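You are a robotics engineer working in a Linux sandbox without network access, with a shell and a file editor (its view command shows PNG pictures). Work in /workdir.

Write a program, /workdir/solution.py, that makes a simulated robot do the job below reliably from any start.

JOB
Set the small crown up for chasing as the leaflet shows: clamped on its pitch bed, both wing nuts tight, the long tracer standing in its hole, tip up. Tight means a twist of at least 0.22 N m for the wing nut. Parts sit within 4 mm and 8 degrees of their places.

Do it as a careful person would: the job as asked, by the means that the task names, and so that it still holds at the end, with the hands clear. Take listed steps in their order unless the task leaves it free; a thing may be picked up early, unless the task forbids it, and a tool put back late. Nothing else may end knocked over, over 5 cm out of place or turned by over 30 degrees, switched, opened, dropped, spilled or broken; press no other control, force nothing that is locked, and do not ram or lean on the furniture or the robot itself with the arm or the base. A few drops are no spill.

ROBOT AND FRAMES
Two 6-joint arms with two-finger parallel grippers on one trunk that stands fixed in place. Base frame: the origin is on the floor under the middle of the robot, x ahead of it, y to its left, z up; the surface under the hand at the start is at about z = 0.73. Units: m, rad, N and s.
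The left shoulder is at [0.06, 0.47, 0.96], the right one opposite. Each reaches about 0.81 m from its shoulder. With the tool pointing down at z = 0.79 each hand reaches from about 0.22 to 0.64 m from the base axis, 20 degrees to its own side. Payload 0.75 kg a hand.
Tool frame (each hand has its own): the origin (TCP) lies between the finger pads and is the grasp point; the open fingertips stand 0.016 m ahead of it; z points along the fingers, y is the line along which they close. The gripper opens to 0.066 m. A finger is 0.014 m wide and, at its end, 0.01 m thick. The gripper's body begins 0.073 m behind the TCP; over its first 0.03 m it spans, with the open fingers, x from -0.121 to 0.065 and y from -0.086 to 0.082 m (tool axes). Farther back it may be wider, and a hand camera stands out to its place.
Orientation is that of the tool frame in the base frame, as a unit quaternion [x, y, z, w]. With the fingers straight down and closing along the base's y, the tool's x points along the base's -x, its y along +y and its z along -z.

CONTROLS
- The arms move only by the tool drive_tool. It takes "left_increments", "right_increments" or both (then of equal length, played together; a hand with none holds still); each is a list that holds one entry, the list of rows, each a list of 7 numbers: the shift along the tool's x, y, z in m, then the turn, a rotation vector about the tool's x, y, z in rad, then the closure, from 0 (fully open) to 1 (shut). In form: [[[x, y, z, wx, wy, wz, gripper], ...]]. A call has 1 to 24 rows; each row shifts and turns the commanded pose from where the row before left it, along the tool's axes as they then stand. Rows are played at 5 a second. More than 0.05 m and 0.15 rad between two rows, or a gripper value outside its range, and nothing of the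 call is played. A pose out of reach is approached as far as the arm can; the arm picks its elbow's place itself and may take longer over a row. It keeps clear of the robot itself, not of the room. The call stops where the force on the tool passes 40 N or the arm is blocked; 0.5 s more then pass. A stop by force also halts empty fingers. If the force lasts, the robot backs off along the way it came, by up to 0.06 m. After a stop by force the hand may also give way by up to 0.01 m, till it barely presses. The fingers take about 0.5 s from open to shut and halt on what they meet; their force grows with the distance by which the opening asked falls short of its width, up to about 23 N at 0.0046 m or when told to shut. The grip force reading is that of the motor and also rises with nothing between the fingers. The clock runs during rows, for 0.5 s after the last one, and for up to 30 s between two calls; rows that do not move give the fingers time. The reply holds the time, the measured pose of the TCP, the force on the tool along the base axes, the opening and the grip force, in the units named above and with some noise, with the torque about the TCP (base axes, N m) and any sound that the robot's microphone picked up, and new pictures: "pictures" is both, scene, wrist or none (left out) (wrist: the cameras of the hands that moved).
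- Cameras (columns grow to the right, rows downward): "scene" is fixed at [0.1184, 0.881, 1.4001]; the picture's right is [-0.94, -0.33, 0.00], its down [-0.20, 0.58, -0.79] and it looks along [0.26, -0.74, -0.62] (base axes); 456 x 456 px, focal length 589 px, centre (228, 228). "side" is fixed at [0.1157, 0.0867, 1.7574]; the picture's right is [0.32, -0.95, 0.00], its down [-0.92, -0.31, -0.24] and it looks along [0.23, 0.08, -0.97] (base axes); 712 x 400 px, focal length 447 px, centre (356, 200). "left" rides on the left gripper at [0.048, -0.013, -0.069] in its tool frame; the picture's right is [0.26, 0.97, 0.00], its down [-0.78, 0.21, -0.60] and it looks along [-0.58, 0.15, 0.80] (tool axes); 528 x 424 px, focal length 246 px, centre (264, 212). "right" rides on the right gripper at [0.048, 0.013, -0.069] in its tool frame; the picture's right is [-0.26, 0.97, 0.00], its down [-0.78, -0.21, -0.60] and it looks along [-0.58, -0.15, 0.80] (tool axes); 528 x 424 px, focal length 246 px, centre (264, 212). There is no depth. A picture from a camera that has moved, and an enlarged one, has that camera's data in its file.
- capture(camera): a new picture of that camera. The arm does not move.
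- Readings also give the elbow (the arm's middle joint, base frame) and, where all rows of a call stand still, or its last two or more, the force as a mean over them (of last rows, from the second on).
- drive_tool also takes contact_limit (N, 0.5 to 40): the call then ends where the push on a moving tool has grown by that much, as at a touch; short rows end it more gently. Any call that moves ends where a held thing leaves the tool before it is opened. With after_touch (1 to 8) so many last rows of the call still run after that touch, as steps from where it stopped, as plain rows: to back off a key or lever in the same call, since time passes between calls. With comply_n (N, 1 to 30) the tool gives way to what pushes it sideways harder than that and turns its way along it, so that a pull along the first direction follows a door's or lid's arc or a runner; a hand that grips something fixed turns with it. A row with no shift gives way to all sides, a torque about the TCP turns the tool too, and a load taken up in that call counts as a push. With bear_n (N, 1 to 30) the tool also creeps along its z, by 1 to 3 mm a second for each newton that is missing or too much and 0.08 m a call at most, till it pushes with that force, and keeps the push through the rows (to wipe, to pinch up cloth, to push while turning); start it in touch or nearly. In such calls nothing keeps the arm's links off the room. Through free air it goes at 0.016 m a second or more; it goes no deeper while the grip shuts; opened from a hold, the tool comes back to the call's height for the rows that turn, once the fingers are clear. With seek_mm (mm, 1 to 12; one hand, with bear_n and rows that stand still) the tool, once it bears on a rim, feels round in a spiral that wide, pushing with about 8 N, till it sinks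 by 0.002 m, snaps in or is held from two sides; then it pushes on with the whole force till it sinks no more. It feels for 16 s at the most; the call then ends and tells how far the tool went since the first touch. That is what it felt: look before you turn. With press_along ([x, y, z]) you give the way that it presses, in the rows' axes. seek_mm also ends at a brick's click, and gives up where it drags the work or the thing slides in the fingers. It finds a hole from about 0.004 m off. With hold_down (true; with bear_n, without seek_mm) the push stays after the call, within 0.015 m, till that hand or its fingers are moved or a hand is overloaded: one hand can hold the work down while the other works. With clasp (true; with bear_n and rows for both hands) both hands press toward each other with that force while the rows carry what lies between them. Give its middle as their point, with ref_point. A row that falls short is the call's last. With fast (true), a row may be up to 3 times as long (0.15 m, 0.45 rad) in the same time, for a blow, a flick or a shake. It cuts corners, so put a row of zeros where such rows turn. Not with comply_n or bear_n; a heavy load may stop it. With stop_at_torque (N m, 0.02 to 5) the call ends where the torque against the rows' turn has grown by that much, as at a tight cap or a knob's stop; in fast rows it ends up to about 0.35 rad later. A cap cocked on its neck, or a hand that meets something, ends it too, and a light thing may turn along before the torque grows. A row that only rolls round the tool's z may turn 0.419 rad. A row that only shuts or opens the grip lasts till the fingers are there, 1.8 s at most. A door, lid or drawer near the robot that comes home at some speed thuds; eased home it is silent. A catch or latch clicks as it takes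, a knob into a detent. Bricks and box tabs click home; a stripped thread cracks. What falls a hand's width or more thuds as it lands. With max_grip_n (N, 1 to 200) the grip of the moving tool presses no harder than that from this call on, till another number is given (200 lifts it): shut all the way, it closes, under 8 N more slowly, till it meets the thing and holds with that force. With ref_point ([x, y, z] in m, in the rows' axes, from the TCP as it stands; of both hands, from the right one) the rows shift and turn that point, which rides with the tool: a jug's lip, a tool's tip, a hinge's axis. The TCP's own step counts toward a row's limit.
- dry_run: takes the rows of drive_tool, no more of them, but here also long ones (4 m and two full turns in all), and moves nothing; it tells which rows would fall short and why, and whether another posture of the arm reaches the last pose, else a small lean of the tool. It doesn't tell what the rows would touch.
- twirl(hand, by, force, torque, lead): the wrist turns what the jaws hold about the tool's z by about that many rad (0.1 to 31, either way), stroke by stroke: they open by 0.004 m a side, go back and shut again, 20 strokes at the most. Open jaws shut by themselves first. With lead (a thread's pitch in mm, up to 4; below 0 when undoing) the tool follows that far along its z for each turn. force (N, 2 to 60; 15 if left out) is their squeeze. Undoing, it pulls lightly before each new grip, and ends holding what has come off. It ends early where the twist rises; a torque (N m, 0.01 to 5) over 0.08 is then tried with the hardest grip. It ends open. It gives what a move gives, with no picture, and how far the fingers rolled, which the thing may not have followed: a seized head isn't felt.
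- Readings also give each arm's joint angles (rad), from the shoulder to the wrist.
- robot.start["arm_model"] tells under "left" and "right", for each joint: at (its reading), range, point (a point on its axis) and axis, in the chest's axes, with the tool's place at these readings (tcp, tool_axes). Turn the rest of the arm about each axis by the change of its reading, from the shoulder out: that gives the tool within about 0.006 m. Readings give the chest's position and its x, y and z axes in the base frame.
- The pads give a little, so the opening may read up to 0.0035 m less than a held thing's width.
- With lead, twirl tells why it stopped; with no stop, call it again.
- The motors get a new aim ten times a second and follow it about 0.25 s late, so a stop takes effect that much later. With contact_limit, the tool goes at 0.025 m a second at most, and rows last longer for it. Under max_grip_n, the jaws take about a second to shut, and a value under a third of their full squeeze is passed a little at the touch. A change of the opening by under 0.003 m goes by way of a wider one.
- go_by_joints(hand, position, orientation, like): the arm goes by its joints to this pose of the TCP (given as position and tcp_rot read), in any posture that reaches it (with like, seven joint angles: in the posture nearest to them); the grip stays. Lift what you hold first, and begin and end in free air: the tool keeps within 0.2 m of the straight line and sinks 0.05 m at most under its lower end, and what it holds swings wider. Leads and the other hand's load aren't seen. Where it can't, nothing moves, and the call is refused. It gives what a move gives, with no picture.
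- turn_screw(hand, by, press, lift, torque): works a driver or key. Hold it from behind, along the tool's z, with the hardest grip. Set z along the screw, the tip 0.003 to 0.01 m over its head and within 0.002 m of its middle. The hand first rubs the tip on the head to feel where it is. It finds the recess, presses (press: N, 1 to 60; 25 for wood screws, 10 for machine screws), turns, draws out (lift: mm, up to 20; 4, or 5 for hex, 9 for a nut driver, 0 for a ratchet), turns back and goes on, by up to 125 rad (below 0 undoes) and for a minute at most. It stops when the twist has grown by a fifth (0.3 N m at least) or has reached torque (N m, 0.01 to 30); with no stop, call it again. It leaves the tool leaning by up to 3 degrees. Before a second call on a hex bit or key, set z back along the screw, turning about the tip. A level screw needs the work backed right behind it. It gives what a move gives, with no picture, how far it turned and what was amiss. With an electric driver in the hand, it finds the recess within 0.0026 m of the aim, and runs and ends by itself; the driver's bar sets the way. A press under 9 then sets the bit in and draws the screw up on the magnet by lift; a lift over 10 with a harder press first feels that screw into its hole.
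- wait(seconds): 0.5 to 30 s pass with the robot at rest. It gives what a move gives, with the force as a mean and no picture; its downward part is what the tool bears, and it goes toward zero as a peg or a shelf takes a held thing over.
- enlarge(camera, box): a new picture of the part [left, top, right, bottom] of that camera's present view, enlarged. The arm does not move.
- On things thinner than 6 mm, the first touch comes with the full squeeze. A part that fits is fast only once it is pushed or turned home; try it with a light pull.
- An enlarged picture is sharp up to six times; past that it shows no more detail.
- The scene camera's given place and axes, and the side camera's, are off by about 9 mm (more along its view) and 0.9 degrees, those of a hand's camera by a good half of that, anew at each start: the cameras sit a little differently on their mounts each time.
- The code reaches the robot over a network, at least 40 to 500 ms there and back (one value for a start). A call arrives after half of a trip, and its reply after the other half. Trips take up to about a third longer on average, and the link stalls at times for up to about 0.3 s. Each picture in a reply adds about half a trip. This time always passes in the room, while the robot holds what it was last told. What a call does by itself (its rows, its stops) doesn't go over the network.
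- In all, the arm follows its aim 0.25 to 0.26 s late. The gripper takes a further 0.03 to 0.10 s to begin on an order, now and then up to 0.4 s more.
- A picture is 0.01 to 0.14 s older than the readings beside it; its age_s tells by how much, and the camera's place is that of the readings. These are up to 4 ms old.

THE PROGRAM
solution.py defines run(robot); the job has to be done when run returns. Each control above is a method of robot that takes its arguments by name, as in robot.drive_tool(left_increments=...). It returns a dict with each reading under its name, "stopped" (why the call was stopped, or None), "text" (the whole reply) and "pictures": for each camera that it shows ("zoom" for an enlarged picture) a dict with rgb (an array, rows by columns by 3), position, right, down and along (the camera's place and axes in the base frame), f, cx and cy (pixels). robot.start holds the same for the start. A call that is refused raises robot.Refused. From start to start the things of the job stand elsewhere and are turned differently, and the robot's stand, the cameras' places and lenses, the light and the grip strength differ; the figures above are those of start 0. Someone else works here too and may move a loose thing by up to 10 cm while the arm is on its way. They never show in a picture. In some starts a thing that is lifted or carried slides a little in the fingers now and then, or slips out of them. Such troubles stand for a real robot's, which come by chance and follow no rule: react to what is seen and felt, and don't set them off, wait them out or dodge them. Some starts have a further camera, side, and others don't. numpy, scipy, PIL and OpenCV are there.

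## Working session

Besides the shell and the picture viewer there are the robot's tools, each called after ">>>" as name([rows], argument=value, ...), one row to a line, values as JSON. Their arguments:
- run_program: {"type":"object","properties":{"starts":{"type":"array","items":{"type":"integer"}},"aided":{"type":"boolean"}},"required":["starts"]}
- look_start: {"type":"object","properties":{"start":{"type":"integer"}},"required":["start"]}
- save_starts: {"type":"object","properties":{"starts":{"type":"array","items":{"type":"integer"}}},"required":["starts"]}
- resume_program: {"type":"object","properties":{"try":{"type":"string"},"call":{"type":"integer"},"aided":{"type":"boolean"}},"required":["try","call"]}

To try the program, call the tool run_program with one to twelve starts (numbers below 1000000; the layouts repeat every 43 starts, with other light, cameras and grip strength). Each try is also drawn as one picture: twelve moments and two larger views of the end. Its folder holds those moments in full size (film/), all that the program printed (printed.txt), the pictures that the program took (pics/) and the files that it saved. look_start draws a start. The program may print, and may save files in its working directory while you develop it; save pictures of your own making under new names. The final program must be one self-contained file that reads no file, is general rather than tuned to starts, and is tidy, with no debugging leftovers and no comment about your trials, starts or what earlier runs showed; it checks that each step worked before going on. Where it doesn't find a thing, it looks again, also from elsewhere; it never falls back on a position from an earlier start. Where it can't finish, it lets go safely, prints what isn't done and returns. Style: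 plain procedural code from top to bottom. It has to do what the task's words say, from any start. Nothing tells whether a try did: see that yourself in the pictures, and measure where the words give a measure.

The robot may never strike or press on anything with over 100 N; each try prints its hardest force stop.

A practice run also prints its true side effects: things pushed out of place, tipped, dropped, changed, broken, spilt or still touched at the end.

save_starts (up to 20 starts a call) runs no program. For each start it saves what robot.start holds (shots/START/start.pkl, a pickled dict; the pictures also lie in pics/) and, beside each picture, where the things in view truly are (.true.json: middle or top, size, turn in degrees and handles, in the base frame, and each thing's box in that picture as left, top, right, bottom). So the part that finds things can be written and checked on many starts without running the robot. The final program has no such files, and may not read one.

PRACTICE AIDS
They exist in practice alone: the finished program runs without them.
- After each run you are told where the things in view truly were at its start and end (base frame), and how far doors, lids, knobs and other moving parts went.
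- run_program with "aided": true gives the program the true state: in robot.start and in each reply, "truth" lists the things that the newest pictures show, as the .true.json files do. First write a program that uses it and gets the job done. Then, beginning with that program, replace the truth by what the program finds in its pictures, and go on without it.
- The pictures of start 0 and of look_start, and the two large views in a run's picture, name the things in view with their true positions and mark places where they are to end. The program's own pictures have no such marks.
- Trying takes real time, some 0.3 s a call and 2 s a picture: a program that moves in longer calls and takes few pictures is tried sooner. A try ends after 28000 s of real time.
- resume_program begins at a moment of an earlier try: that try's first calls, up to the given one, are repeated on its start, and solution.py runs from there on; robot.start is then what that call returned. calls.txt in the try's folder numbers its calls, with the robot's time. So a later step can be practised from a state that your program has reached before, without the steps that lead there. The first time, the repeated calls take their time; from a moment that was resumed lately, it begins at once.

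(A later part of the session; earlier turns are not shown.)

```bash
cd /workdir; cat src/h_parts.py src/i_find.py
```

```text
# ---------------------------------------------------------------- the loose parts: how they rest, are held and end

PINCH = np.array([0, 0, 10]) * MM
ALONG_X = spin(2, 90 * DEG) @ DOWN
LYING = spin(1, 90 * DEG)
TIPPED = spin(0, 99 * DEG)
# Let go on the rim of its hub like this, a nut falls upright.
ON_RIM = shift(z=0.0032) @ spin(0, 20 * DEG)
ON_EDGE = spin(0, 90 * DEG)
# Let go at this slant, a bar that stood on its edge falls on its pad.
SLANT = shift(z=0.011) @ spin(0, 38 * DEG)


def pinches(point, way, width, lean, cost=0.0, slack=20, deep=16, step=10, flips=(0, 180), swings=(0,), squares=False,
            rough=False):
    """Grasps at a point of a part (mm), the open fingertips reaching no more than `deep` below it.

    `way` turns the upright tool into the part's frame. From there it leans in the fingers' plane by up to `lean`
    degrees and swings across it. 'approach' is the tool's pose on the lying part and 'tool' that on the held one; they
    differ where flat sides square the part in the fingers. A rough grasp leaves in doubt how the part sits in them,
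    and only serves to bring it to a better place.
    """
    gap, grasps = min(width + slack, 66), []
    tips = np.array(oblong((-7, 7), (-gap / 2 - 10, gap / 2 + 10), 6))
    for angle, swing, flip in itertools.product(range(-lean, lean + 1, step), swings, flips):
        turn = spin(1, angle * DEG) @ spin(0, swing * DEG)
        frame = shift(*np.array(point) * MM) @ way @ shift(z=min(deep - apply(turn, tips)[:, 2].max(), 0) * MM) @ turn
        grip = spin(2, flip * DEG) @ shift(*-PINCH)
        grasps.append(dict(approach=frame @ grip, tool=frame @ spin(0, -swing * squares * DEG) @ grip,
                           width=width * MM, gap=gap * MM, cost=cost, rough=rough))
    return grasps


def turns(pose, count):
    return [pose @ spin(2, 2 * np.pi * k / count) for k in range(count)]


BED_GRASPS = [*pinches((0, 0, 22), ALONG_X, 55.6, 50),
              *pinches((0, -8, 22), ALONG_X, 55.6, 20, 0.3),
              *pinches((0, 0, 17), ALONG_X, 55.6, 40, 3, step=20, swings=(-10, 10), squares=True)]
CROWN_GRASPS = [*pinches((0, 0, 14), LYING, 57.5, 40),
                *pinches((0, 0, 14), LYING, 57.5, 40, 2, step=20, swings=(-15, 15))]
BAR_GRASPS = [*pinches((-34, 0, 6.5), DOWN, 24, 50, deep=7.5, flips=[0]),
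              *pinches((34, 0, 6.5), DOWN, 24, 50, deep=7.5, flips=[180]),
              *pinches((0, 0, 6.5), DOWN, 24, 40, 1.5, deep=7.5),
              *(grasp for x in (-60, 60) for grasp in pinches((x, 0, 6.5), DOWN, 24, 40, 2.5, 14, 7.5, 20)),
              *(grasp for x in (-45, 0, 45)
                for grasp in pinches((x, 0, 6.5), DOWN, 24, 30, 3, 11, 8, 15, swings=(-11, 11), squares=True)),
              *(dict(grasp, tool=SLANT @ grasp['tool']) for x in range(-60, 61, 30)
                for grasp in pinches((x, 10, 5), inv(ON_EDGE) @ DOWN, 13, 10, 1, 13, 6, rough=True))]
NUT_GRASPS = [*pinches((0, 0, 17), ALONG_X, 40.8, 50, 0, 16),
              *pinches((0, 0, 8.5), DOWN, 17.5, 50, 0.5, 16, 7),
              *(grasp for yaw in (-22, 22)
                for grasp in pinches((0, 0, 8.5), spin(2, yaw * DEG) @ DOWN, 17.5, 45, 1.2, 20, 7, 15)),
              *(grasp for yaw in (-45, 45)
                for grasp in pinches((0, 0, 8.5), spin(2, yaw * DEG) @ DOWN, 17.5, 45, 1.5, 28, 7, 15, rough=True)),
              *(grasp for x in (-15.5, 15.5) for grasp in pinches((x, 0, 17), DOWN, 3.8, 45, 2.5, 12, 15, 15,
                                                                  swings=(-35, -18, 18, 35), squares=True, rough=True)),
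              *pinches((0, 0, 17), inv(TIPPED) @ ALONG_X, 40.8, 55, 0.8, 12, 5.2, rough=True),
              *(grasp for yaw in range(-60, 61, 30) for grasp in
                pinches((0, 0, 9), inv(TIPPED) @ spin(2, yaw * DEG) @ DOWN, 20, 45, 3, 28, 7, 15, rough=True))]
TRACER_GRASPS = [grasp for way in (LYING, spin(2, -90 * DEG) @ LYING) for grasp in (
    *pinches((0, 0, -2), way, 9.8, 55, deep=3.6, step=5),
    *pinches((0, 0, -30), way, 9.8, 40, 2, 14, 3.6, 20),
    *pinches((0, 0, 18), way, 9.8, 40, 2, 14, 3.6, 20),
    *pinches((0, 0, -2), way, 9.8, 40, 3, 10, 3.6, 20, swings=(-12, 12), squares=True))]

# rests: how a part lies on a flat top; perches: how on its stands; footprint: the half sizes of what it stands on;
# sure: the score from which a fit counts as the part; mouth: how far over its place it meets what it is set into;
# foot: its point that goes in first; play: how far over its place it may be let go; marks: the points that have to be
# within the leeway of their places; wobble: by how many degrees it may turn in the fingers, about the tool's axes.
KINDS = {
    'bed': dict(shape=BED, colour='pitch', grasps=BED_GRASPS, rests=[np.eye(4)], perches=[], footprint=(0.028, 0.055),
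                sure=0.5, zoom=4, mouth=0.008, foot=(0, 0, 0), play=0.007, wobble=(0.01, 6, 0.01),
                marks=oblong((-0.028, 0.028), (-0.055, 0.055), 0), leeway=0.0038),
    'crown': dict(shape=CROWN, colour='silver', grasps=CROWN_GRASPS, rests=[shift(z=0.0265) @ spin(1, 80 * DEG)],
                  perches=[shift(z=0.035) @ LYING], footprint=(0.05, 0.05), sure=0.45, zoom=1, mouth=0.012,
                  foot=(0, 0, 0), play=0.005, wobble=(2, 6, 2), marks=[(0, 0, -0.025), (0, 0, 0.025)], leeway=0.0035),
    'bar': dict(shape=BAR, colour='wood', grasps=BAR_GRASPS, rests=[shift(z=0.003), shift(z=0.012) @ ON_EDGE],
                perches=[shift(z=0.012)], footprint=(0.03, 0.012), sure=0.55, zoom=4, mouth=0.021, foot=(0, 0, 0),
                play=0.005, wobble=(2, 6, 2), marks=[(-0.068, 0, 0), (0.068, 0, 0)], leeway=0.003),
    'nut': dict(shape=NUT, colour='brass', grasps=NUT_GRASPS, rests=[np.eye(4), shift(z=0.0092) @ TIPPED], perches=[],
                footprint=(0.012, 0.012), sure=0.48, zoom=4, mouth=0.002, foot=(0, 0, 0), play=0.002, wobble=(5, 6, 6),
                marks=[(0, 0, 0)], leeway=0.0026),
    'tracer': dict(shape=TRACER, colour='steel', grasps=TRACER_GRASPS, rests=turns(shift(z=0.0049) @ LYING, 4)[:2],
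                   perches=[shift(z=0.019) @ LYING], footprint=(0.047, 0.005), sure=0.48, zoom=4, mouth=0.021,
                   foot=(0, 0, -0.047), play=0.008, wobble=(2, 6, 2), marks=[(0, 0, -0.02)], leeway=0.004),
}


def inner_points(shape, low, high):
    """About 300 points spread through the shape."""
    points = np.random.default_rng(0).uniform(low, high, (4000, 3))
    depths = [(points @ part['faces'][:, :3].T + part['faces'][:, 3]).max(1) for part in shape
              if part['faces'] is not None]
    return points[np.min(depths, 0) < -0.0008][:300]


def new_thing(name, kind):
    shape = KINDS[kind]['shape']
    corners = np.vstack([part['corners'] for part in shape])
    low, high = corners.min(0), corners.max(0)
    THINGS[name] = dict(KINDS[kind], name=name, kind=kind, pose=None, last=None, taken=None, seated=False,
                        middle=(low + high) / 2, size=norm(high - low) / 2, inner=inner_points(shape, low, high))
    return THINGS[name]


# ---------------------------------------------------------------- finding the loose parts

BENCH = np.array([[-0.15, -0.52], [0.27, 0.385]])


def spread_of(axes, shifts, turns):
    """The covariance of a nudge with these doubts (mm, degrees) along the axes of a pose."""
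    frame = np.kron(np.eye(2), axes[:3, :3])
    return frame @ np.diag(np.r_[np.array(shifts) * MM, np.array(turns) * DEG] ** 2) @ frame.T


def corners_of(thing, pose):
    return apply(pose, np.vstack([part['corners'] for part in thing['shape']]))


def middle_of(thing, pose):
    return apply(pose, thing['middle'])


def paint(size, outlines):
    """The mask of the convex hulls of these sets of pixels."""
    mask = np.zeros(size, np.uint8)
    for pixels in outlines:
        cv2.fillConvexPoly(mask, cv2.convexHull(np.round(np.clip(pixels, -1e5, 1e5) * 8).astype(np.int32)), 1, shift=3)
    return mask


def solids_at(shape, pose):
    return [apply(pose, part['corners']) for part in shape if part['faces'] is not None]


def colour_map(view, colour):
    """For each pixel: 1 where it has the colour, -1 where it has not, and 0 where the fingers are."""
    if colour not in view:
        size = view['rgb'].shape[:2]
        fingers = [project(view, corners) for shape, pose in view['hiding'][:2] for corners in solids_at(shape, pose)]
        free = 1 - cv2.dilate(paint(size, fingers), np.ones((5, 5)))
        view[colour] = ((2 * likeness(view, colour, np.mgrid[:size[1], :size[0]].T) - 1) * free).astype(np.float32)
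    return view[colour]


def stencil(outlines, rim_width):
    """Weights that sum a colour map over these outlines (px round their middle) less a rim round them."""
    half = int(max(np.abs(pixels).max() for pixels in outlines)) + rim_width + 2
    inside = paint((2 * half + 1,) * 2, [pixels + half for pixels in outlines])
    around = cv2.dilate(inside, cv2.getStructuringElement(cv2.MORPH_ELLIPSE, (2 * rim_width + 1,) * 2)) - inside
    return np.float32(0.62 * inside / inside.sum() - 0.38 * around / around.sum())


def cast(view, points, height):
    """Where the camera's rays through the points meet the level plane at this height."""
    eye = view['camera'][:3, 3]
    return eye + (points - eye) * (height - eye[2]) / (points[..., 2:] - eye[2])


def colour_plan(view, colour, plane):
    """The colour map as it falls on a level grid; 0 where that is out of view or seen at too flat an angle."""
    pixels = project(view, plane).astype(np.float32)
    alike = cv2.remap(colour_map(view, colour), pixels[..., 0], pixels[..., 1], cv2.INTER_LINEAR)
    return alike * (unit(view['camera'][:3, 3] - plane)[..., 2] > 0.5)


def spot(view, thing, spacing=0.003):
    """The places where the view shows the part's colour in about its outline, each with its vote, best first."""
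    plane = grid((-0.22, 0.33), (-0.58, 0.45), middle_of(thing, thing['rests'][0])[2], spacing)
    alike = colour_plan(view, thing['colour'], plane)
    if thing['kind'] == 'nut':
        # A glint may leave no more than a ring of a nut's colour.
        alike = cv2.morphologyEx(np.where(alike == 0, -1, alike), cv2.MORPH_CLOSE, np.ones((5, 5)))
    for other in THINGS.values():
        if other is not thing and other['pose'] is not None and other['kind'] == thing['kind']:
            alike[norm(plane - cast(view, middle_of(other, other['pose']), plane[0, 0, 2])) < 0.024] = -1
    votes = np.full(alike.shape, -1.0)
    for rest in thing['rests']:
        for pose in turns(np.eye(4), 24):
            outlines = [(corners - middle_of(thing, pose @ rest))[:, 1::-1] / spacing
                        for corners in solids_at(thing['shape'], pose @ rest)]
            votes = np.maximum(votes, cv2.filter2D(alike, -1, stencil(outlines, 3), borderType=cv2.BORDER_CONSTANT))
    on_bench = apply(inv(PLACES['bench']), plane)[..., :2]
    votes[((on_bench < BENCH[0]) | (on_bench > BENCH[1])).any(-1)] = -1
    places = []
    while votes.max() > 0.15 and len(places) < 4:
        places.append((votes.max(), plane.reshape(-1, 3)[votes.argmax()]))
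        votes[norm(plane - places[-1][1]) < max(thing['size'], 0.035)] = -1
    return places


def ground(points):
    """The height of the table, the board, the base or a stand under each point."""
    heights = np.full(len(points), TABLE_Z * MM)
    on_bench = apply(inv(PLACES['bench']), points)
    for part, local in [(BASE[0], points)] + [(part, on_bench) for part in (ROOM[0], *STANDS)]:
        low, high = part['corners'].min(0), part['corners'].max(0)
        under = ((local > low) & (local < high))[:, :2].all(1)
        heights[under] = np.maximum(heights[under], high[2])
    return heights


def proposals(view, thing, place, reach=0.022):
    """The ways in which the part may lie near this place that best fill its colour in the view."""
    spacing, half = thing['size'] / 40, 1.6 * thing['size'] + reach + 0.008
    plane = place + grid((-half, half), (-half, half), 0, spacing)
    alike, near = colour_plan(view, thing['colour'], plane), norm(plane - place) < reach
    levels = np.unique(ground(plane[::4, ::4].reshape(-1, 3)))
    ways = [(level, shift(z=level) @ rest) for level in levels for rest in thing['rests']]
    ways += [(None, perch) for perch in thing['perches'] if ((levels > 0.005) & (levels < 0.025)).any()]
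    found = []
    for level, rest in ways:
        middle = middle_of(thing, rest)
        for turn in turns(np.eye(4), 36):
            pose = shift(*cast(view, place, middle[2])) @ turn @ shift(*-middle) @ rest
            outlines = [(cast(view, corners, place[2]) - place)[:, 1::-1] / spacing
                        for corners in solids_at(thing['shape'], pose)]
            votes = cv2.filter2D(alike, -1, stencil(outlines, int(0.005 / spacing) + 1))[near]
            pose = shift(*cast(view, plane[near][votes.argmax()], middle[2])) @ turn @ shift(*-middle) @ rest
            under = ground(apply(pose, thing['inner']))
            if level is None or ((under > level).mean() < 0.1 and (under == level).mean() > 0.3):
                found.append((votes.max(), pose))
    return [pose for _, pose in sorted(found, key=lambda pair: -pair[0])[:16]]


def colour_share(view, thing, pose):
    """How much of what the view shows of the part in this pose has the part's colour."""
    points = apply(pose, thing['inner'])
    points = points[in_sight(view, points)]
    return likeness(view, thing['colour'], project(view, points)[None]).mean() if len(points) > 10 else 0.0


def match(view, thing, poses, spread, reaches):
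    """Fits the part from each of these poses; returns how well it agrees with the view and its pose, best first.

    Colour counts only for a part that lies loose: on the clamp or in the fingers, metal mirrors what is near.
    """
    seen, found = past(view, thing), []
    loose = not thing['seated'] and all(arm['held'] is not thing for arm in ARMS.values())
    for pose in poses:
        pose, shares, _ = fit(seen, thing['shape'], pose, spread, reaches)
        found.append((np.mean(shares) * (min(1, 0.2 + 2 * colour_share(seen, thing, pose)) if loose else 1), pose))
    return sorted(found, key=lambda pair: -pair[0])


def shade(view, pose, points):
    """The log brightness at these points of a part (mm), and which of them are in sight."""
    points = apply(pose, np.array(points) * MM)
    return log_colour(sample(view['rgb'], project(view, points)[None]))[0, :, 2], in_sight(view, points)


def hollow_sign(view, pose):
    """How much more the shading varies where the bed's hollow should be wide than at the same place turned round."""
    varies = []
    for way in (1, -1):
        rows = [shade(view, pose, [(x, way * y, 29.7) for x in range(-22, 23, 2)]) for y in range(14, 43, 2)]
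        shades, seen = np.array(rows).swapaxes(0, 1)
        flat = np.median(shade(view, pose, [(x, way * 49, 29.7) for x in range(-22, 23, 2)])[0])
        outer = np.abs(np.arange(-22, 23, 2)) > 16
        telling = (outer | (np.arange(14, 43, 2)[:, None] > 36)) & (seen > 0)
        varies.append(np.abs(shades - flat)[telling].mean() if telling.sum() > 30 else np.nan)
    return np.nan_to_num(np.log(varies[0] / varies[1]))


def tip_sign(view, pose):
    """How much more the tracer lightens where its tip should begin than at the same place turned round."""
    near = apply(inv(pose), view['camera'][:3, 3])
    face = 4.5 * np.sign(near[:2]) * (np.abs(near[:2]) == np.abs(near[:2]).max())
    steps = []
    for way in (1, -1):
        shades, seen = shade(view, pose, [(*face * (1 - (z > 26) * 0.25), way * z) for z in (19, 21, 23, 29, 31, 33)])
        steps.append(abs(shades[3:].mean() - shades[:3].mean()) if seen.all() else 0.0)
    return 4 * (steps[0] - steps[1])


def pad_sign(view, pose):
    """For a bar on its edge: how much redder it is where its pad should be than on its other side."""
    if pose[2, 2] > 0.7:
        return 1.0
    rows = np.array([[(x, 8.5, z) for x in range(-20, 21, 4)] for z in (-2, 13.7)]) * MM
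    redness = np.median(log_colour(sample(view['rgb'], project(view, apply(pose, rows))))[..., 0], 1)
    return 4 * (redness[0] - redness[1])


SIGNS = {'bed': (hollow_sign, spin(2, np.pi)), 'tracer': (tip_sign, spin(0, np.pi)),
         'bar': (pad_sign, shift(z=0.0117) @ spin(1, np.pi))}
LEVEL = spread_of(np.eye(4), (6, 6, 1), (0.8, 0.8, 8))
LEANING = spread_of(np.eye(4), (6, 6, 5), (7, 7, 8))


def refit(hand, view, thing, fits):
    """Refines the best rough fits on an enlarged view: as the part is supposed to lie, or leaning if it clearly does.

    A nut on its side rocks onto either wing; its pose is given with the wings level, as it is to be gripped.
    """
    near = close_up(hand, view, corners_of(thing, fits[0][1]), thing['zoom'])
    level = match(near, thing, [pose for _, pose in fits[:6]], LEVEL, (12, 6, 4, 3))
    leaning = level[:3]
    for reaches in ((12, 8, 6), (8, 4, 3)):
        leaning = match(near, thing, [pose for _, pose in leaning], LEANING, reaches)
    margin = 0.05 if thing['kind'] == 'bar' or level[0][0] < 0.55 else 0.15
    score, pose = leaning[0] if leaning[0][0] > level[0][0] + margin else level[0]
    if thing['kind'] == 'nut' and abs(pose[2, 2]) < 0.5:
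        pose = pose @ spin(2, -np.arctan2(pose[2, 0], pose[2, 1]))
    return near, score, pose


def study(hand, view, thing, place):
    """The part's pose, if the view shows the whole of it near this place and tells its way round; else None."""
    fits = match(view, thing, proposals(view, thing, place), LEVEL, (8, 4, 3))
    if not fits or fits[0][0] < 0.6 * thing['sure']:
        return None
    near, score, pose = refit(hand, view, thing, fits)
    if score < thing['sure'] or in_sight(view, apply(pose, thing['inner'])).mean() < 0.85:
        return None
    if thing['kind'] not in SIGNS:
        return pose
    sign, turned_round = SIGNS[thing['kind']]
    sign = sign(past(near, thing), pose)
    return None if abs(sign) < 0.45 else pose if sign > 0 else pose @ turned_round


def confirm(hand, thing, others=()):
    """Fits the part where it is supposed to be, or in one of the other poses; forgets its pose if it is not there."""
    view = snap(hand)
    starts = [shift(x, y) @ thing['pose'] for x, y in ((0, 0), (0.006, 0), (-0.006, 0), (0, 0.006), (0, -0.006))]
    _, score, pose = refit(hand, view, thing, match(view, thing, [*starts, *others], LEVEL, (12, 6, 4, 3)))
    if score > 0.85 * thing['sure']:
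        thing['pose'] = pose
    else:
        forget(thing)
    return thing['pose'] is not None


def forget(thing):
    thing.update(last=middle_of(thing, thing['pose']), pose=None, seated=False)


def free_hand(place):
    """The nearer of the hands that hold nothing, opened, with the other one out of the way."""
    hand = min(HANDS, key=lambda hand: norm(ARMS[hand]['foot'][:2, 3] - place[:2]) + (ARMS[hand]['held'] is not None))
    park(OTHER[hand])
    ARMS[hand]['grip'] = 0.0
    return hand


def examine(thing, place):
    """Looks for the part near this place from close by, from up to three sides; tells whether it was found."""
    hand = free_hand(place)
    for turn in (0, 90, -90):
        view = look(hand, place, 0.21, roll=heading(hand, place) + turn * DEG if turn else None)
        if view is not None:
            spots = [spotted for _, spotted in spot(view, thing) if norm((spotted - place)[:2]) < 0.13]
            if not spots:
                return False
            place = spots[0]
            thing['pose'] = study(hand, view, thing, place)
            if thing['pose'] is not None:
                return True
    return False


def overview(x, y, turn):
    hand = free_hand(np.array([x, y]))
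    view = look(hand, (x, y, 0), 0.33, roll=heading(hand, (x, y)) + turn * DEG, above=0.08)
    if view is not None:
        sight_base(hand, view)
    return view


SWEEPS = ([(0.12, 0.25, 50), (0, 0.25, -50), (0, -0.25, 50), (0.12, -0.25, -50)],
          [(0.16, 0.05, -40), (-0.05, 0.1, 100), (0, 0.3, 130), (-0.05, -0.1, -100), (0.05, -0.4, 0), (0.16, -0.05, 40)],
          [(0.1, 0.15, -120), (-0.05, 0.2, 0), (0, 0, 0), (-0.05, -0.2, 0), (0.15, -0.35, 110), (0.1, -0.15, 120)])


def find(things):
    """Looks for these parts, first where they were last and then all over the bench; tells whether all were found."""
    for thing in things:
        if thing['pose'] is None and thing['last'] is not None:
            examine(thing, thing['last'])
    for sweep in SWEEPS:
        missing = [thing for thing in things if thing['pose'] is None]
        views = [overview(*target) for target in sweep if missing]
        for thing in missing:
            spots = [pair for view in views if view is not None for pair in spot(view, thing)]
            tried = []
            for _, place in sorted(spots, key=lambda pair: -pair[0]):
                if thing['pose'] is None and len(tried) < 3 and all(norm(place - other) > 0.05 for other in tried):
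                    tried.append(place)
                    examine(thing, place)
    return all(thing['pose'] is not None for thing in things)


def look_round(place):
    """Finds anew the loose parts that lay near this place, as one of them may have been moved."""
    near = [thing for thing in THINGS.values() if thing['pose'] is not None and not thing['seated']
            and norm((middle_of(thing, thing['pose']) - place)[:2]) < thing['size'] + 0.15]
    for thing in near:
        forget(thing)
        find([thing])


def check_clamp(hand):
    """Looks whether the clamp has been moved, and lets the work frame go with it; tells whether it had been."""
    park(OTHER[hand])
    view = look(hand, (0, 0.015, 0.04), 0.33, above=0.05)
    if view is None:
        return False
    starts = [start for start in (np.eye(4), spot_base([view], np.eye(4))) if start is not None]
    spread = spread_of(np.eye(4), (10, 10, 0.01), (0.01, 0.01, 4))
    fits = [fit(past(view, BASE), BASE, start, spread, (16, 12, 6, 4, 3)) for start in starts]
    base, (share, _), _ = max(fits, key=lambda found: found[1])
    if share < 0.5 or norm(between(np.eye(4), base) * (1, 1, 1, 0, 0, 0.1)) < 0.002:
        return False
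    back = inv(base)
    PLACES['bench'] = back @ PLACES['bench']
    for name, arm in ARMS.items():
        arm['foot'] = back @ arm['foot']
        arm['sightings'] = [(shot, back @ seen, weight) for shot, seen, weight in arm['sightings']]
        learn_errors(name)
    for thing in THINGS.values():
        for key in ('pose', 'taken'):
            if thing[key] is not None and not thing['seated']:
                thing[key] = back @ thing[key]
    return True
```

```bash
cd /workdir; cat src/j_plan.py src/k_handle.py
```

```text
# ---------------------------------------------------------------- planning grasps and places in between

HOVER, MOVE_COST, BASE_TOP = 0.045, 3.0, 0.0316


def open_gap(grasp, letting_go=False):
    return min(grasp['width'] + 0.006, 0.066) if letting_go else grasp['gap']


def reach_costs(hand, tools):
    """How awkward these tool poses, and the hovers over them, are for the arm; infinite where it cannot take them."""
    lean = np.arccos(np.clip(-tools[..., 2, 2], -1, 1))
    costs = np.where(lean < 62 * DEG, (lean / 0.7) ** 2, np.inf)
    for height in (0, HOVER):
        reached = costs < np.inf
        angles = angles_for(hand, shift(z=height) @ tools[reached])
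        margin = np.minimum(angles - LOWEST, HIGHEST - angles)
        strain = (np.clip(1 - margin / (0.2, 0.2, 0.35, 0.2, 0.3, 0.3), 0, None) ** 2).sum(-1)
        costs[reached] += np.where((margin > 0.03).all(-1), 0.6 * strain, np.inf)
    return costs


def room_cost(pose, gap, parts):
    """How cramped the open hand is in this pose and on its way there; infinite where it would touch something."""
    points = hand_skin(gap)
    tips = points[:, 2] > 0.005
    points = apply(pose, points)
    below = min(clearance(points[tips] + (0, 0, rise), parts) - (rise > 0) * 0.002 for rise in (0, 0.006, 0.02))
    around = min(clearance(points[~tips] + (0, 0, rise), parts) for rise in (0, 0.015, 0.03))
    if below < 0.0003 or around < 0.003:
        return np.inf
    return max(1 - below / 0.003, 0) ** 2 + 2 * max(1 - around / 0.012, 0) ** 2


def resting_places(thing, pose):
    """Poses in which the part, from this one, could be put down on the board or the base, clear of everything else."""
    spots = [(x, y, 0) for x in np.arange(-0.12, 0.19, 0.03) for y in np.arange(-0.33, 0.34, 0.03)]
    spots += [(x, y, BASE_TOP) for x in (-0.06, -0.03, 0, 0.03, 0.06) for y in (-0.055, -0.07, -0.085, -0.1)
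              if np.hypot(x, y + 0.085) > 0.025 or thing['kind'] != 'nut']
    corners = np.array(oblong(*((-half, half) for half in thing['footprint']), 0))
    points = shape_skin(thing['shape'])
    parts = obstacles(thing)
    around = {z: [part for part in parts if part[2][2] > z + 0.002] for z in (0, BASE_TOP)}
    rests = [rest for k, rest in enumerate(thing['rests']) if k == 0 or rest[2, :3] @ pose[2, :3] > 0.7]
    if len(rests) > 1:
        rests = {'nut': [ON_RIM, rests[1]], 'bar': rests[:1]}.get(thing['kind'], rests)
    places = []
    for spot in spots:
        low, high = ((-0.077, -0.115), (0.077, -0.037)) if spot[2] else ((-0.135, -0.355), (0.205, 0.355))
        for place in turns(shift(*spot), 12):
            under = apply(place, corners)[:, :2]
            if (under > low).all() and (under < high).all():
                place = place if spot[2] else PLACES['bench'] @ place
                places += [place @ rest for rest in rests
                           if clearance(apply(place @ rest, points), around[spot[2]], 0.013) > 0.012]
    return places


def cheapest_way(costs, goals):
    """The cheapest chain of (pose, hand and grasp, next pose) from pose 0 to one of the poses 1 to `goals`."""
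    to_go = np.full(len(costs), np.inf)
    to_go[1:goals + 1] = 0
    stages = []
    for _ in range(3 if len(costs) > goals + 1 else 1):
        setting = costs + to_go[:, None]
        setting[0] = np.inf
        target = setting.argmin(0)
        taking = costs + setting.min(0) + MOVE_COST
        stages.append((taking.argmin(1), target))
        to_go = taking.min(1)
        to_go[1:goals + 1] = 0
    way, at = [], 0
    for grasp, target in reversed(stages):
        if at == 0 or at > goals:
            way.append((at, grasp[at], target[grasp[at]]))
            at = way[-1][2]
    return to_go[0], way


def floor_costs(thing, places):
    """How cramped each grasp is, in each of these resting places, by the top that the part rests on alone."""
    costs, points = {}, shape_skin(thing['shape'])
    for pose in places:
        if tuple(pose[2].round(4)) not in costs:
            top = shift(z=BASE_TOP * (apply(pose, points)[:, 2].min() > 0.02))
            floor = placed_parts([block((-900, 900), (-900, 900), (-90, 0))], top)
            costs[tuple(pose[2].round(4))] = [room_cost(pose @ grasp['tool'], grasp['gap'], floor)
                                              for grasp in thing['grasps']]
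    return [costs[tuple(pose[2].round(4))] for pose in places]


def plan(thing, goals, hands=HANDS, shunned=()):
    """The hand, the grasp and the pose for the part's next move toward one of the goals, and whether that is a goal.

    Shunned are the hands and grasps that have failed, in the goal or else in taking the part up.
    """
    grasps, parts, best = thing['grasps'], obstacles(thing), None
    for staged in (False, True):
        places = resting_places(thing, thing['pose']) if staged else []
        places = [place for place in places if norm(between(place, thing['pose']) * (9, 9, 9, 1, 1, 1)) > 0.15]
        poses = np.array([thing['pose'], *goals, *places])
        tools = poses[:, None] @ np.array([grasp['tool'] for grasp in grasps])
        tools[0] = [thing['pose'] @ grasp['approach'] for grasp in grasps]
        rooms = np.array([[0.0] * len(grasps)] * (1 + len(goals)) + floor_costs(thing, places))
        costs = np.stack([reach_costs(hand, tools) + rooms + [grasp['cost'] / 2 for grasp in grasps]
                          for hand in HANDS], 1)
        at_goal = costs[1:len(goals) + 1]
        at_goal *= 2
        at_goal[:, [hand not in hands for hand in HANDS]] = np.inf
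        at_goal[..., [grasp['rough'] for grasp in grasps]] = np.inf
        for in_goal, hand, grasp in shunned:
            (at_goal if in_goal else costs[:1])[:, HANDS.index(hand), grasp] += 1.5
        known = set()
        for _ in range(1500):
            cost, way = cheapest_way(costs.reshape(len(poses), -1), len(goals))
            new = {(pose, k % len(grasps)) for start, k, end in way for pose in (start, end)} - known
            if not new or cost == np.inf:
                break
            known |= new
            for pose, k in new:
                room = room_cost(tools[pose, k], open_gap(grasps[k], 0 < pose <= len(goals)), parts)
                costs[pose, :, k] += max(room - rooms[pose, k], 0)
        if cost < np.inf and not new:
            _, k, end = way[0]
            best = dict(hand=HANDS[k // len(grasps)], grasp=k % len(grasps), start=poses[0], pose=poses[end],
                        last=end <= len(goals), cost=cost)
            if cost < 2 * MOVE_COST + 0.3:
                break
    return best


# ---------------------------------------------------------------- picking up and putting down

EMPTY = 0.0012


def rise(hand, by=HOVER):
    slide(hand, shift(z=by) @ tool(hand), 0.008, rest=1)


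def held_pose(hand):
    return tool(hand) @ ARMS[hand]['held']['in_hand']


def still_held(hand):
    """Tells whether the fingers still hold their part; notes if it has to be looked for, or has turned in them."""
    thing, gap = ARMS[hand]['held'], NOW[hand + '_finger_gap']
    if thing is not None and gap < EMPTY:
        thing['last'] = middle_of(thing, held_pose(hand)) * (1, 1, 0) + (0, 0, 0.015)
        ARMS[hand]['held'] = None
    elif thing is not None and abs(gap - thing['grasp']['width']) > 0.007:
        thing['grasp'] = dict(thing['grasp'], width=gap, rough=True)
    return ARMS[hand]['held'] is not None


def check_held(hand, view=None):
    """Finds anew how the held part sits in the fingers; tells whether that could be seen."""
    if not still_held(hand) or ARMS[hand]['held']['grasp']['rough']:
        return False
    view = view or snap(hand)
    thing, pinch = ARMS[hand]['held'], view['tool'] @ shift(*PINCH)
    spread = spread_of(view['tool'], (3, 1, 3), thing['wobble'])
    near = close_up(hand, view, corners_of(thing, view['tool'] @ thing['in_hand']), min(thing['zoom'], 2))
    score, pose = 0.0, None
    for margin, shifts, swings in ((0, [0], [0]), (0.15, (-0.005, 0, 0.005), range(-36, 37, 12))):
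        if score < thing['sure']:
            starts = [pinch @ shift(x, 0, z) @ spin(1, swing * DEG) @ shift(*-PINCH) @ thing['in_hand']
                      for x in shifts for z in shifts for swing in swings]
            fits = match(view, thing, starts, spread, (16, 8, 4, 3))
            best = match(near, thing, [start for _, start in fits[:3]], spread, (12, 6, 4, 3))[0]
            score, pose = best if best[0] >= score + margin else (score, pose)
    if score > 0.7 * thing['sure']:
        thing['in_hand'] = inv(view['tool']) @ pose
    return score > 0.7 * thing['sure']


def take(hand, thing, grasp):
    """Picks the part up; tells whether it is in the hand."""
    arm = ARMS[hand]
    park(OTHER[hand])
    arm['grip'] = grip_for(grasp['gap'])
    if not travel(hand, shift(z=HOVER) @ thing['pose'] @ grasp['approach']) or not confirm(hand, thing):
        return False
    goal = thing['pose'] @ grasp['approach']
    if not has_room(hand, goal, grasp['gap'], thing):
        return False
    slide(hand, shift(z=0.021) @ goal, 0.008, rest=1)
    if lower(hand, goal, PINCH) > 0.0035:
        rise(hand)
        look_round(goal[:3, 3])
        return False
    set_grip(hand, 1.0)
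    gap = NOW[hand + '_finger_gap']
    if gap < EMPTY or not (grasp['rough'] or -0.005 < gap - grasp['width'] < 0.004):
        set_grip(hand, grip_for(grasp['gap']))
        rise(hand)
        forget(thing)
        return False
    off = to_pose(to_six(inv(tool(hand)) @ goal) * (1, 0, 1, 0, 1, 0))
    thing.update(in_hand=off @ inv(grasp['tool']), grasp=grasp, taken=thing['pose'], pose=None, seated=False)
    arm['held'] = thing
    rise(hand)
    return still_held(hand)


def has_room(hand, pose, gap, but=None):
    """Whether the arm reaches this pose of the tool, and the hover over it, without pressing on anything."""
    return (in_range(angles_for(hand, np.array([pose, shift(z=HOVER) @ pose]))).all()
            and clearance(apply(pose, hand_skin(gap)), obstacles(but)) > -0.002)


def let_go(hand):
    """Opens the fingers as far as there is room, and lifts the hand off."""
    thing, gap = ARMS[hand]['held'], ARMS[hand]['held']['grasp']['gap']
    if clearance(apply(tool(hand), hand_skin(gap)), obstacles()) < 0:
        gap = open_gap(thing['grasp'], True)
    thing['pose'], ARMS[hand]['held'] = held_pose(hand), None
    set_grip(hand, grip_for(gap))
    if thing['grasp']['rough']:
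        slide(hand, tool(hand) @ shift(z=-0.02), 0.008)
    rise(hand)


def carry_over(hand, poses):
    """Carries the held part over the first of the poses that suits the way it sits in the fingers; returns that."""
    thing, gap = ARMS[hand]['held'], NOW[hand + '_finger_gap']
    for attempt in range(4):
        if not still_held(hand) or thing['grasp']['rough']:
            return None
        pose = next((pose for pose in poses if has_room(hand, pose @ inv(thing['in_hand']), gap)), None)
        if pose is None:
            return None
        if travel(hand, shift(z=HOVER) @ pose @ inv(thing['in_hand'])):
            before, view = thing['in_hand'], snap(hand)
            sighted = sight_base(hand, view)
            if not check_held(hand, view):
                return None
            change = between(before, thing['in_hand'])
            if attempt == 0 and not sighted:
                check_clamp(hand)
            elif norm(change[:3]) < 0.004 and norm(change[3:]) < 5 * DEG:
                return pose
    return None


def sink(hand, pose, mouth=0.0):
    """Lowers the held part from over a pose, letting it be guided below the mouth; returns how far above it stays."""
    thing = ARMS[hand]['held']
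    goal = pose @ inv(thing['in_hand'])
    slide(hand, shift(z=max(mouth + 0.016, 0.021)) @ goal, 0.008, rest=1)
    return lower(hand, shift(z=-0.001) @ goal, apply(thing['in_hand'], thing['foot']), mouth - 0.004,
                 np.clip(mouth - 0.0025, 0.0025, 0.0065) if mouth else np.inf) - 0.001


def put_down(hand, pose=None):
    """Lays the held part down: in this pose if it can, else where it came from or in the nearest free place."""
    thing = ARMS[hand]['held']
    places = sorted(resting_places(thing, thing['taken']), key=lambda place: norm(between(thing['taken'], place)))
    places = [thing['taken'], *places] if pose is None else [pose, thing['taken'], *places]
    for _ in range(4):
        gap, grip = NOW[hand + '_finger_gap'], inv(thing['in_hand'])
        pose = next((pose for pose in places if has_room(hand, shift(z=0.003) @ pose @ grip, gap)), thing['taken'])
        arrived = travel(hand, shift(z=HOVER) @ pose @ grip)
        check_held(hand)
        if arrived and still_held(hand) and sink(hand, pose) < 0.008 or not still_held(hand):
            break
        rise(hand, 0.02)
        places = [place for place in places if norm(place[:3, 3] - pose[:3, 3]) > 0.05]
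    else:
        sink(hand, shift(z=-0.1) @ held_pose(hand))
    if still_held(hand):
        let_go(hand)
        thing['pose'] = pose
        if thing['grasp']['rough']:
            forget(thing)


def is_at(thing, pose, goal, play=0.003):
    """Whether the part in this pose sits in the goal, or no more than `play` straight over it."""
    off = apply(pose, thing['marks']) - apply(goal, thing['marks'])
    return norm(off[:, :2]).max() < thing['leeway'] and -0.004 < off[:, 2].min() and off[:, 2].max() < play


def is_seated(hand, thing, goals):
    """Looks from where the hand is whether the part sits in the first of the goals, or in another one."""
    thing.update(pose=goals[0], seated=True)
    thing['seated'] = confirm(hand, thing, goals[1:]) and any(is_at(thing, thing['pose'], goal) for goal in goals)
    return thing['seated']


def insert(hand, goals):
    """Sets the held part into the first goal that suits, and lets go; tells whether it is seen to sit there."""
    thing = ARMS[hand]['held']
    for x, y in ((0, 0), (0, 0), (1, 0), (-1, 0), (0, 1), (0, -1)):
        pose = carry_over(hand, goals)
        if pose is None:
            break
        left = sink(hand, shift(x * 0.0012, y * 0.0012) @ pose, thing['mouth'])
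        check_held(hand)
        if still_held(hand) and not thing['grasp']['rough'] and is_at(thing, held_pose(hand), pose, thing['play']):
            let_go(hand)
            return is_seated(hand, thing, [pose, *goals])
        rise(hand, HOVER - left)
    if still_held(hand) or norm(thing['last'] - middle_of(thing, goals[0]) * (1, 1, 0)) > 0.035:
        return False
    set_grip(hand, 0.0)
    return is_seated(hand, thing, goals)


def seat(thing, goals, hands=HANDS):
    """Brings the part into one of its goals by as many moves as it takes; returns the hand that did it, or None."""
    shunned, missed = [], None
    for _ in range(14):
        if not find([thing]):
            return None
        if missed and norm(between(missed['start'], thing['pose'])[:3]) < 0.005:
            shunned.append((False, missed['hand'], missed['grasp']))
        move, missed = plan(thing, goals, hands, shunned), None
        if move is None:
            look_round(middle_of(thing, thing['pose']))
            move = thing['pose'] is not None and plan(thing, goals, hands, shunned)
            if not move:
                return None
        hand = move['hand']
        if not take(hand, thing, thing['grasps'][move['grasp']]):
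            missed = move
        elif not (check_held(hand) and move['last']):
            if still_held(hand):
                put_down(hand, None if move['last'] else move['pose'])
            missed = move
        elif insert(hand, sorted(goals, key=lambda goal: norm(between(goal, move['pose'])))):
            return hand
        else:
            if not check_clamp(hand) and still_held(hand):
                shunned.append((True, hand, move['grasp']))
            if still_held(hand):
                put_down(hand)
    return None
```

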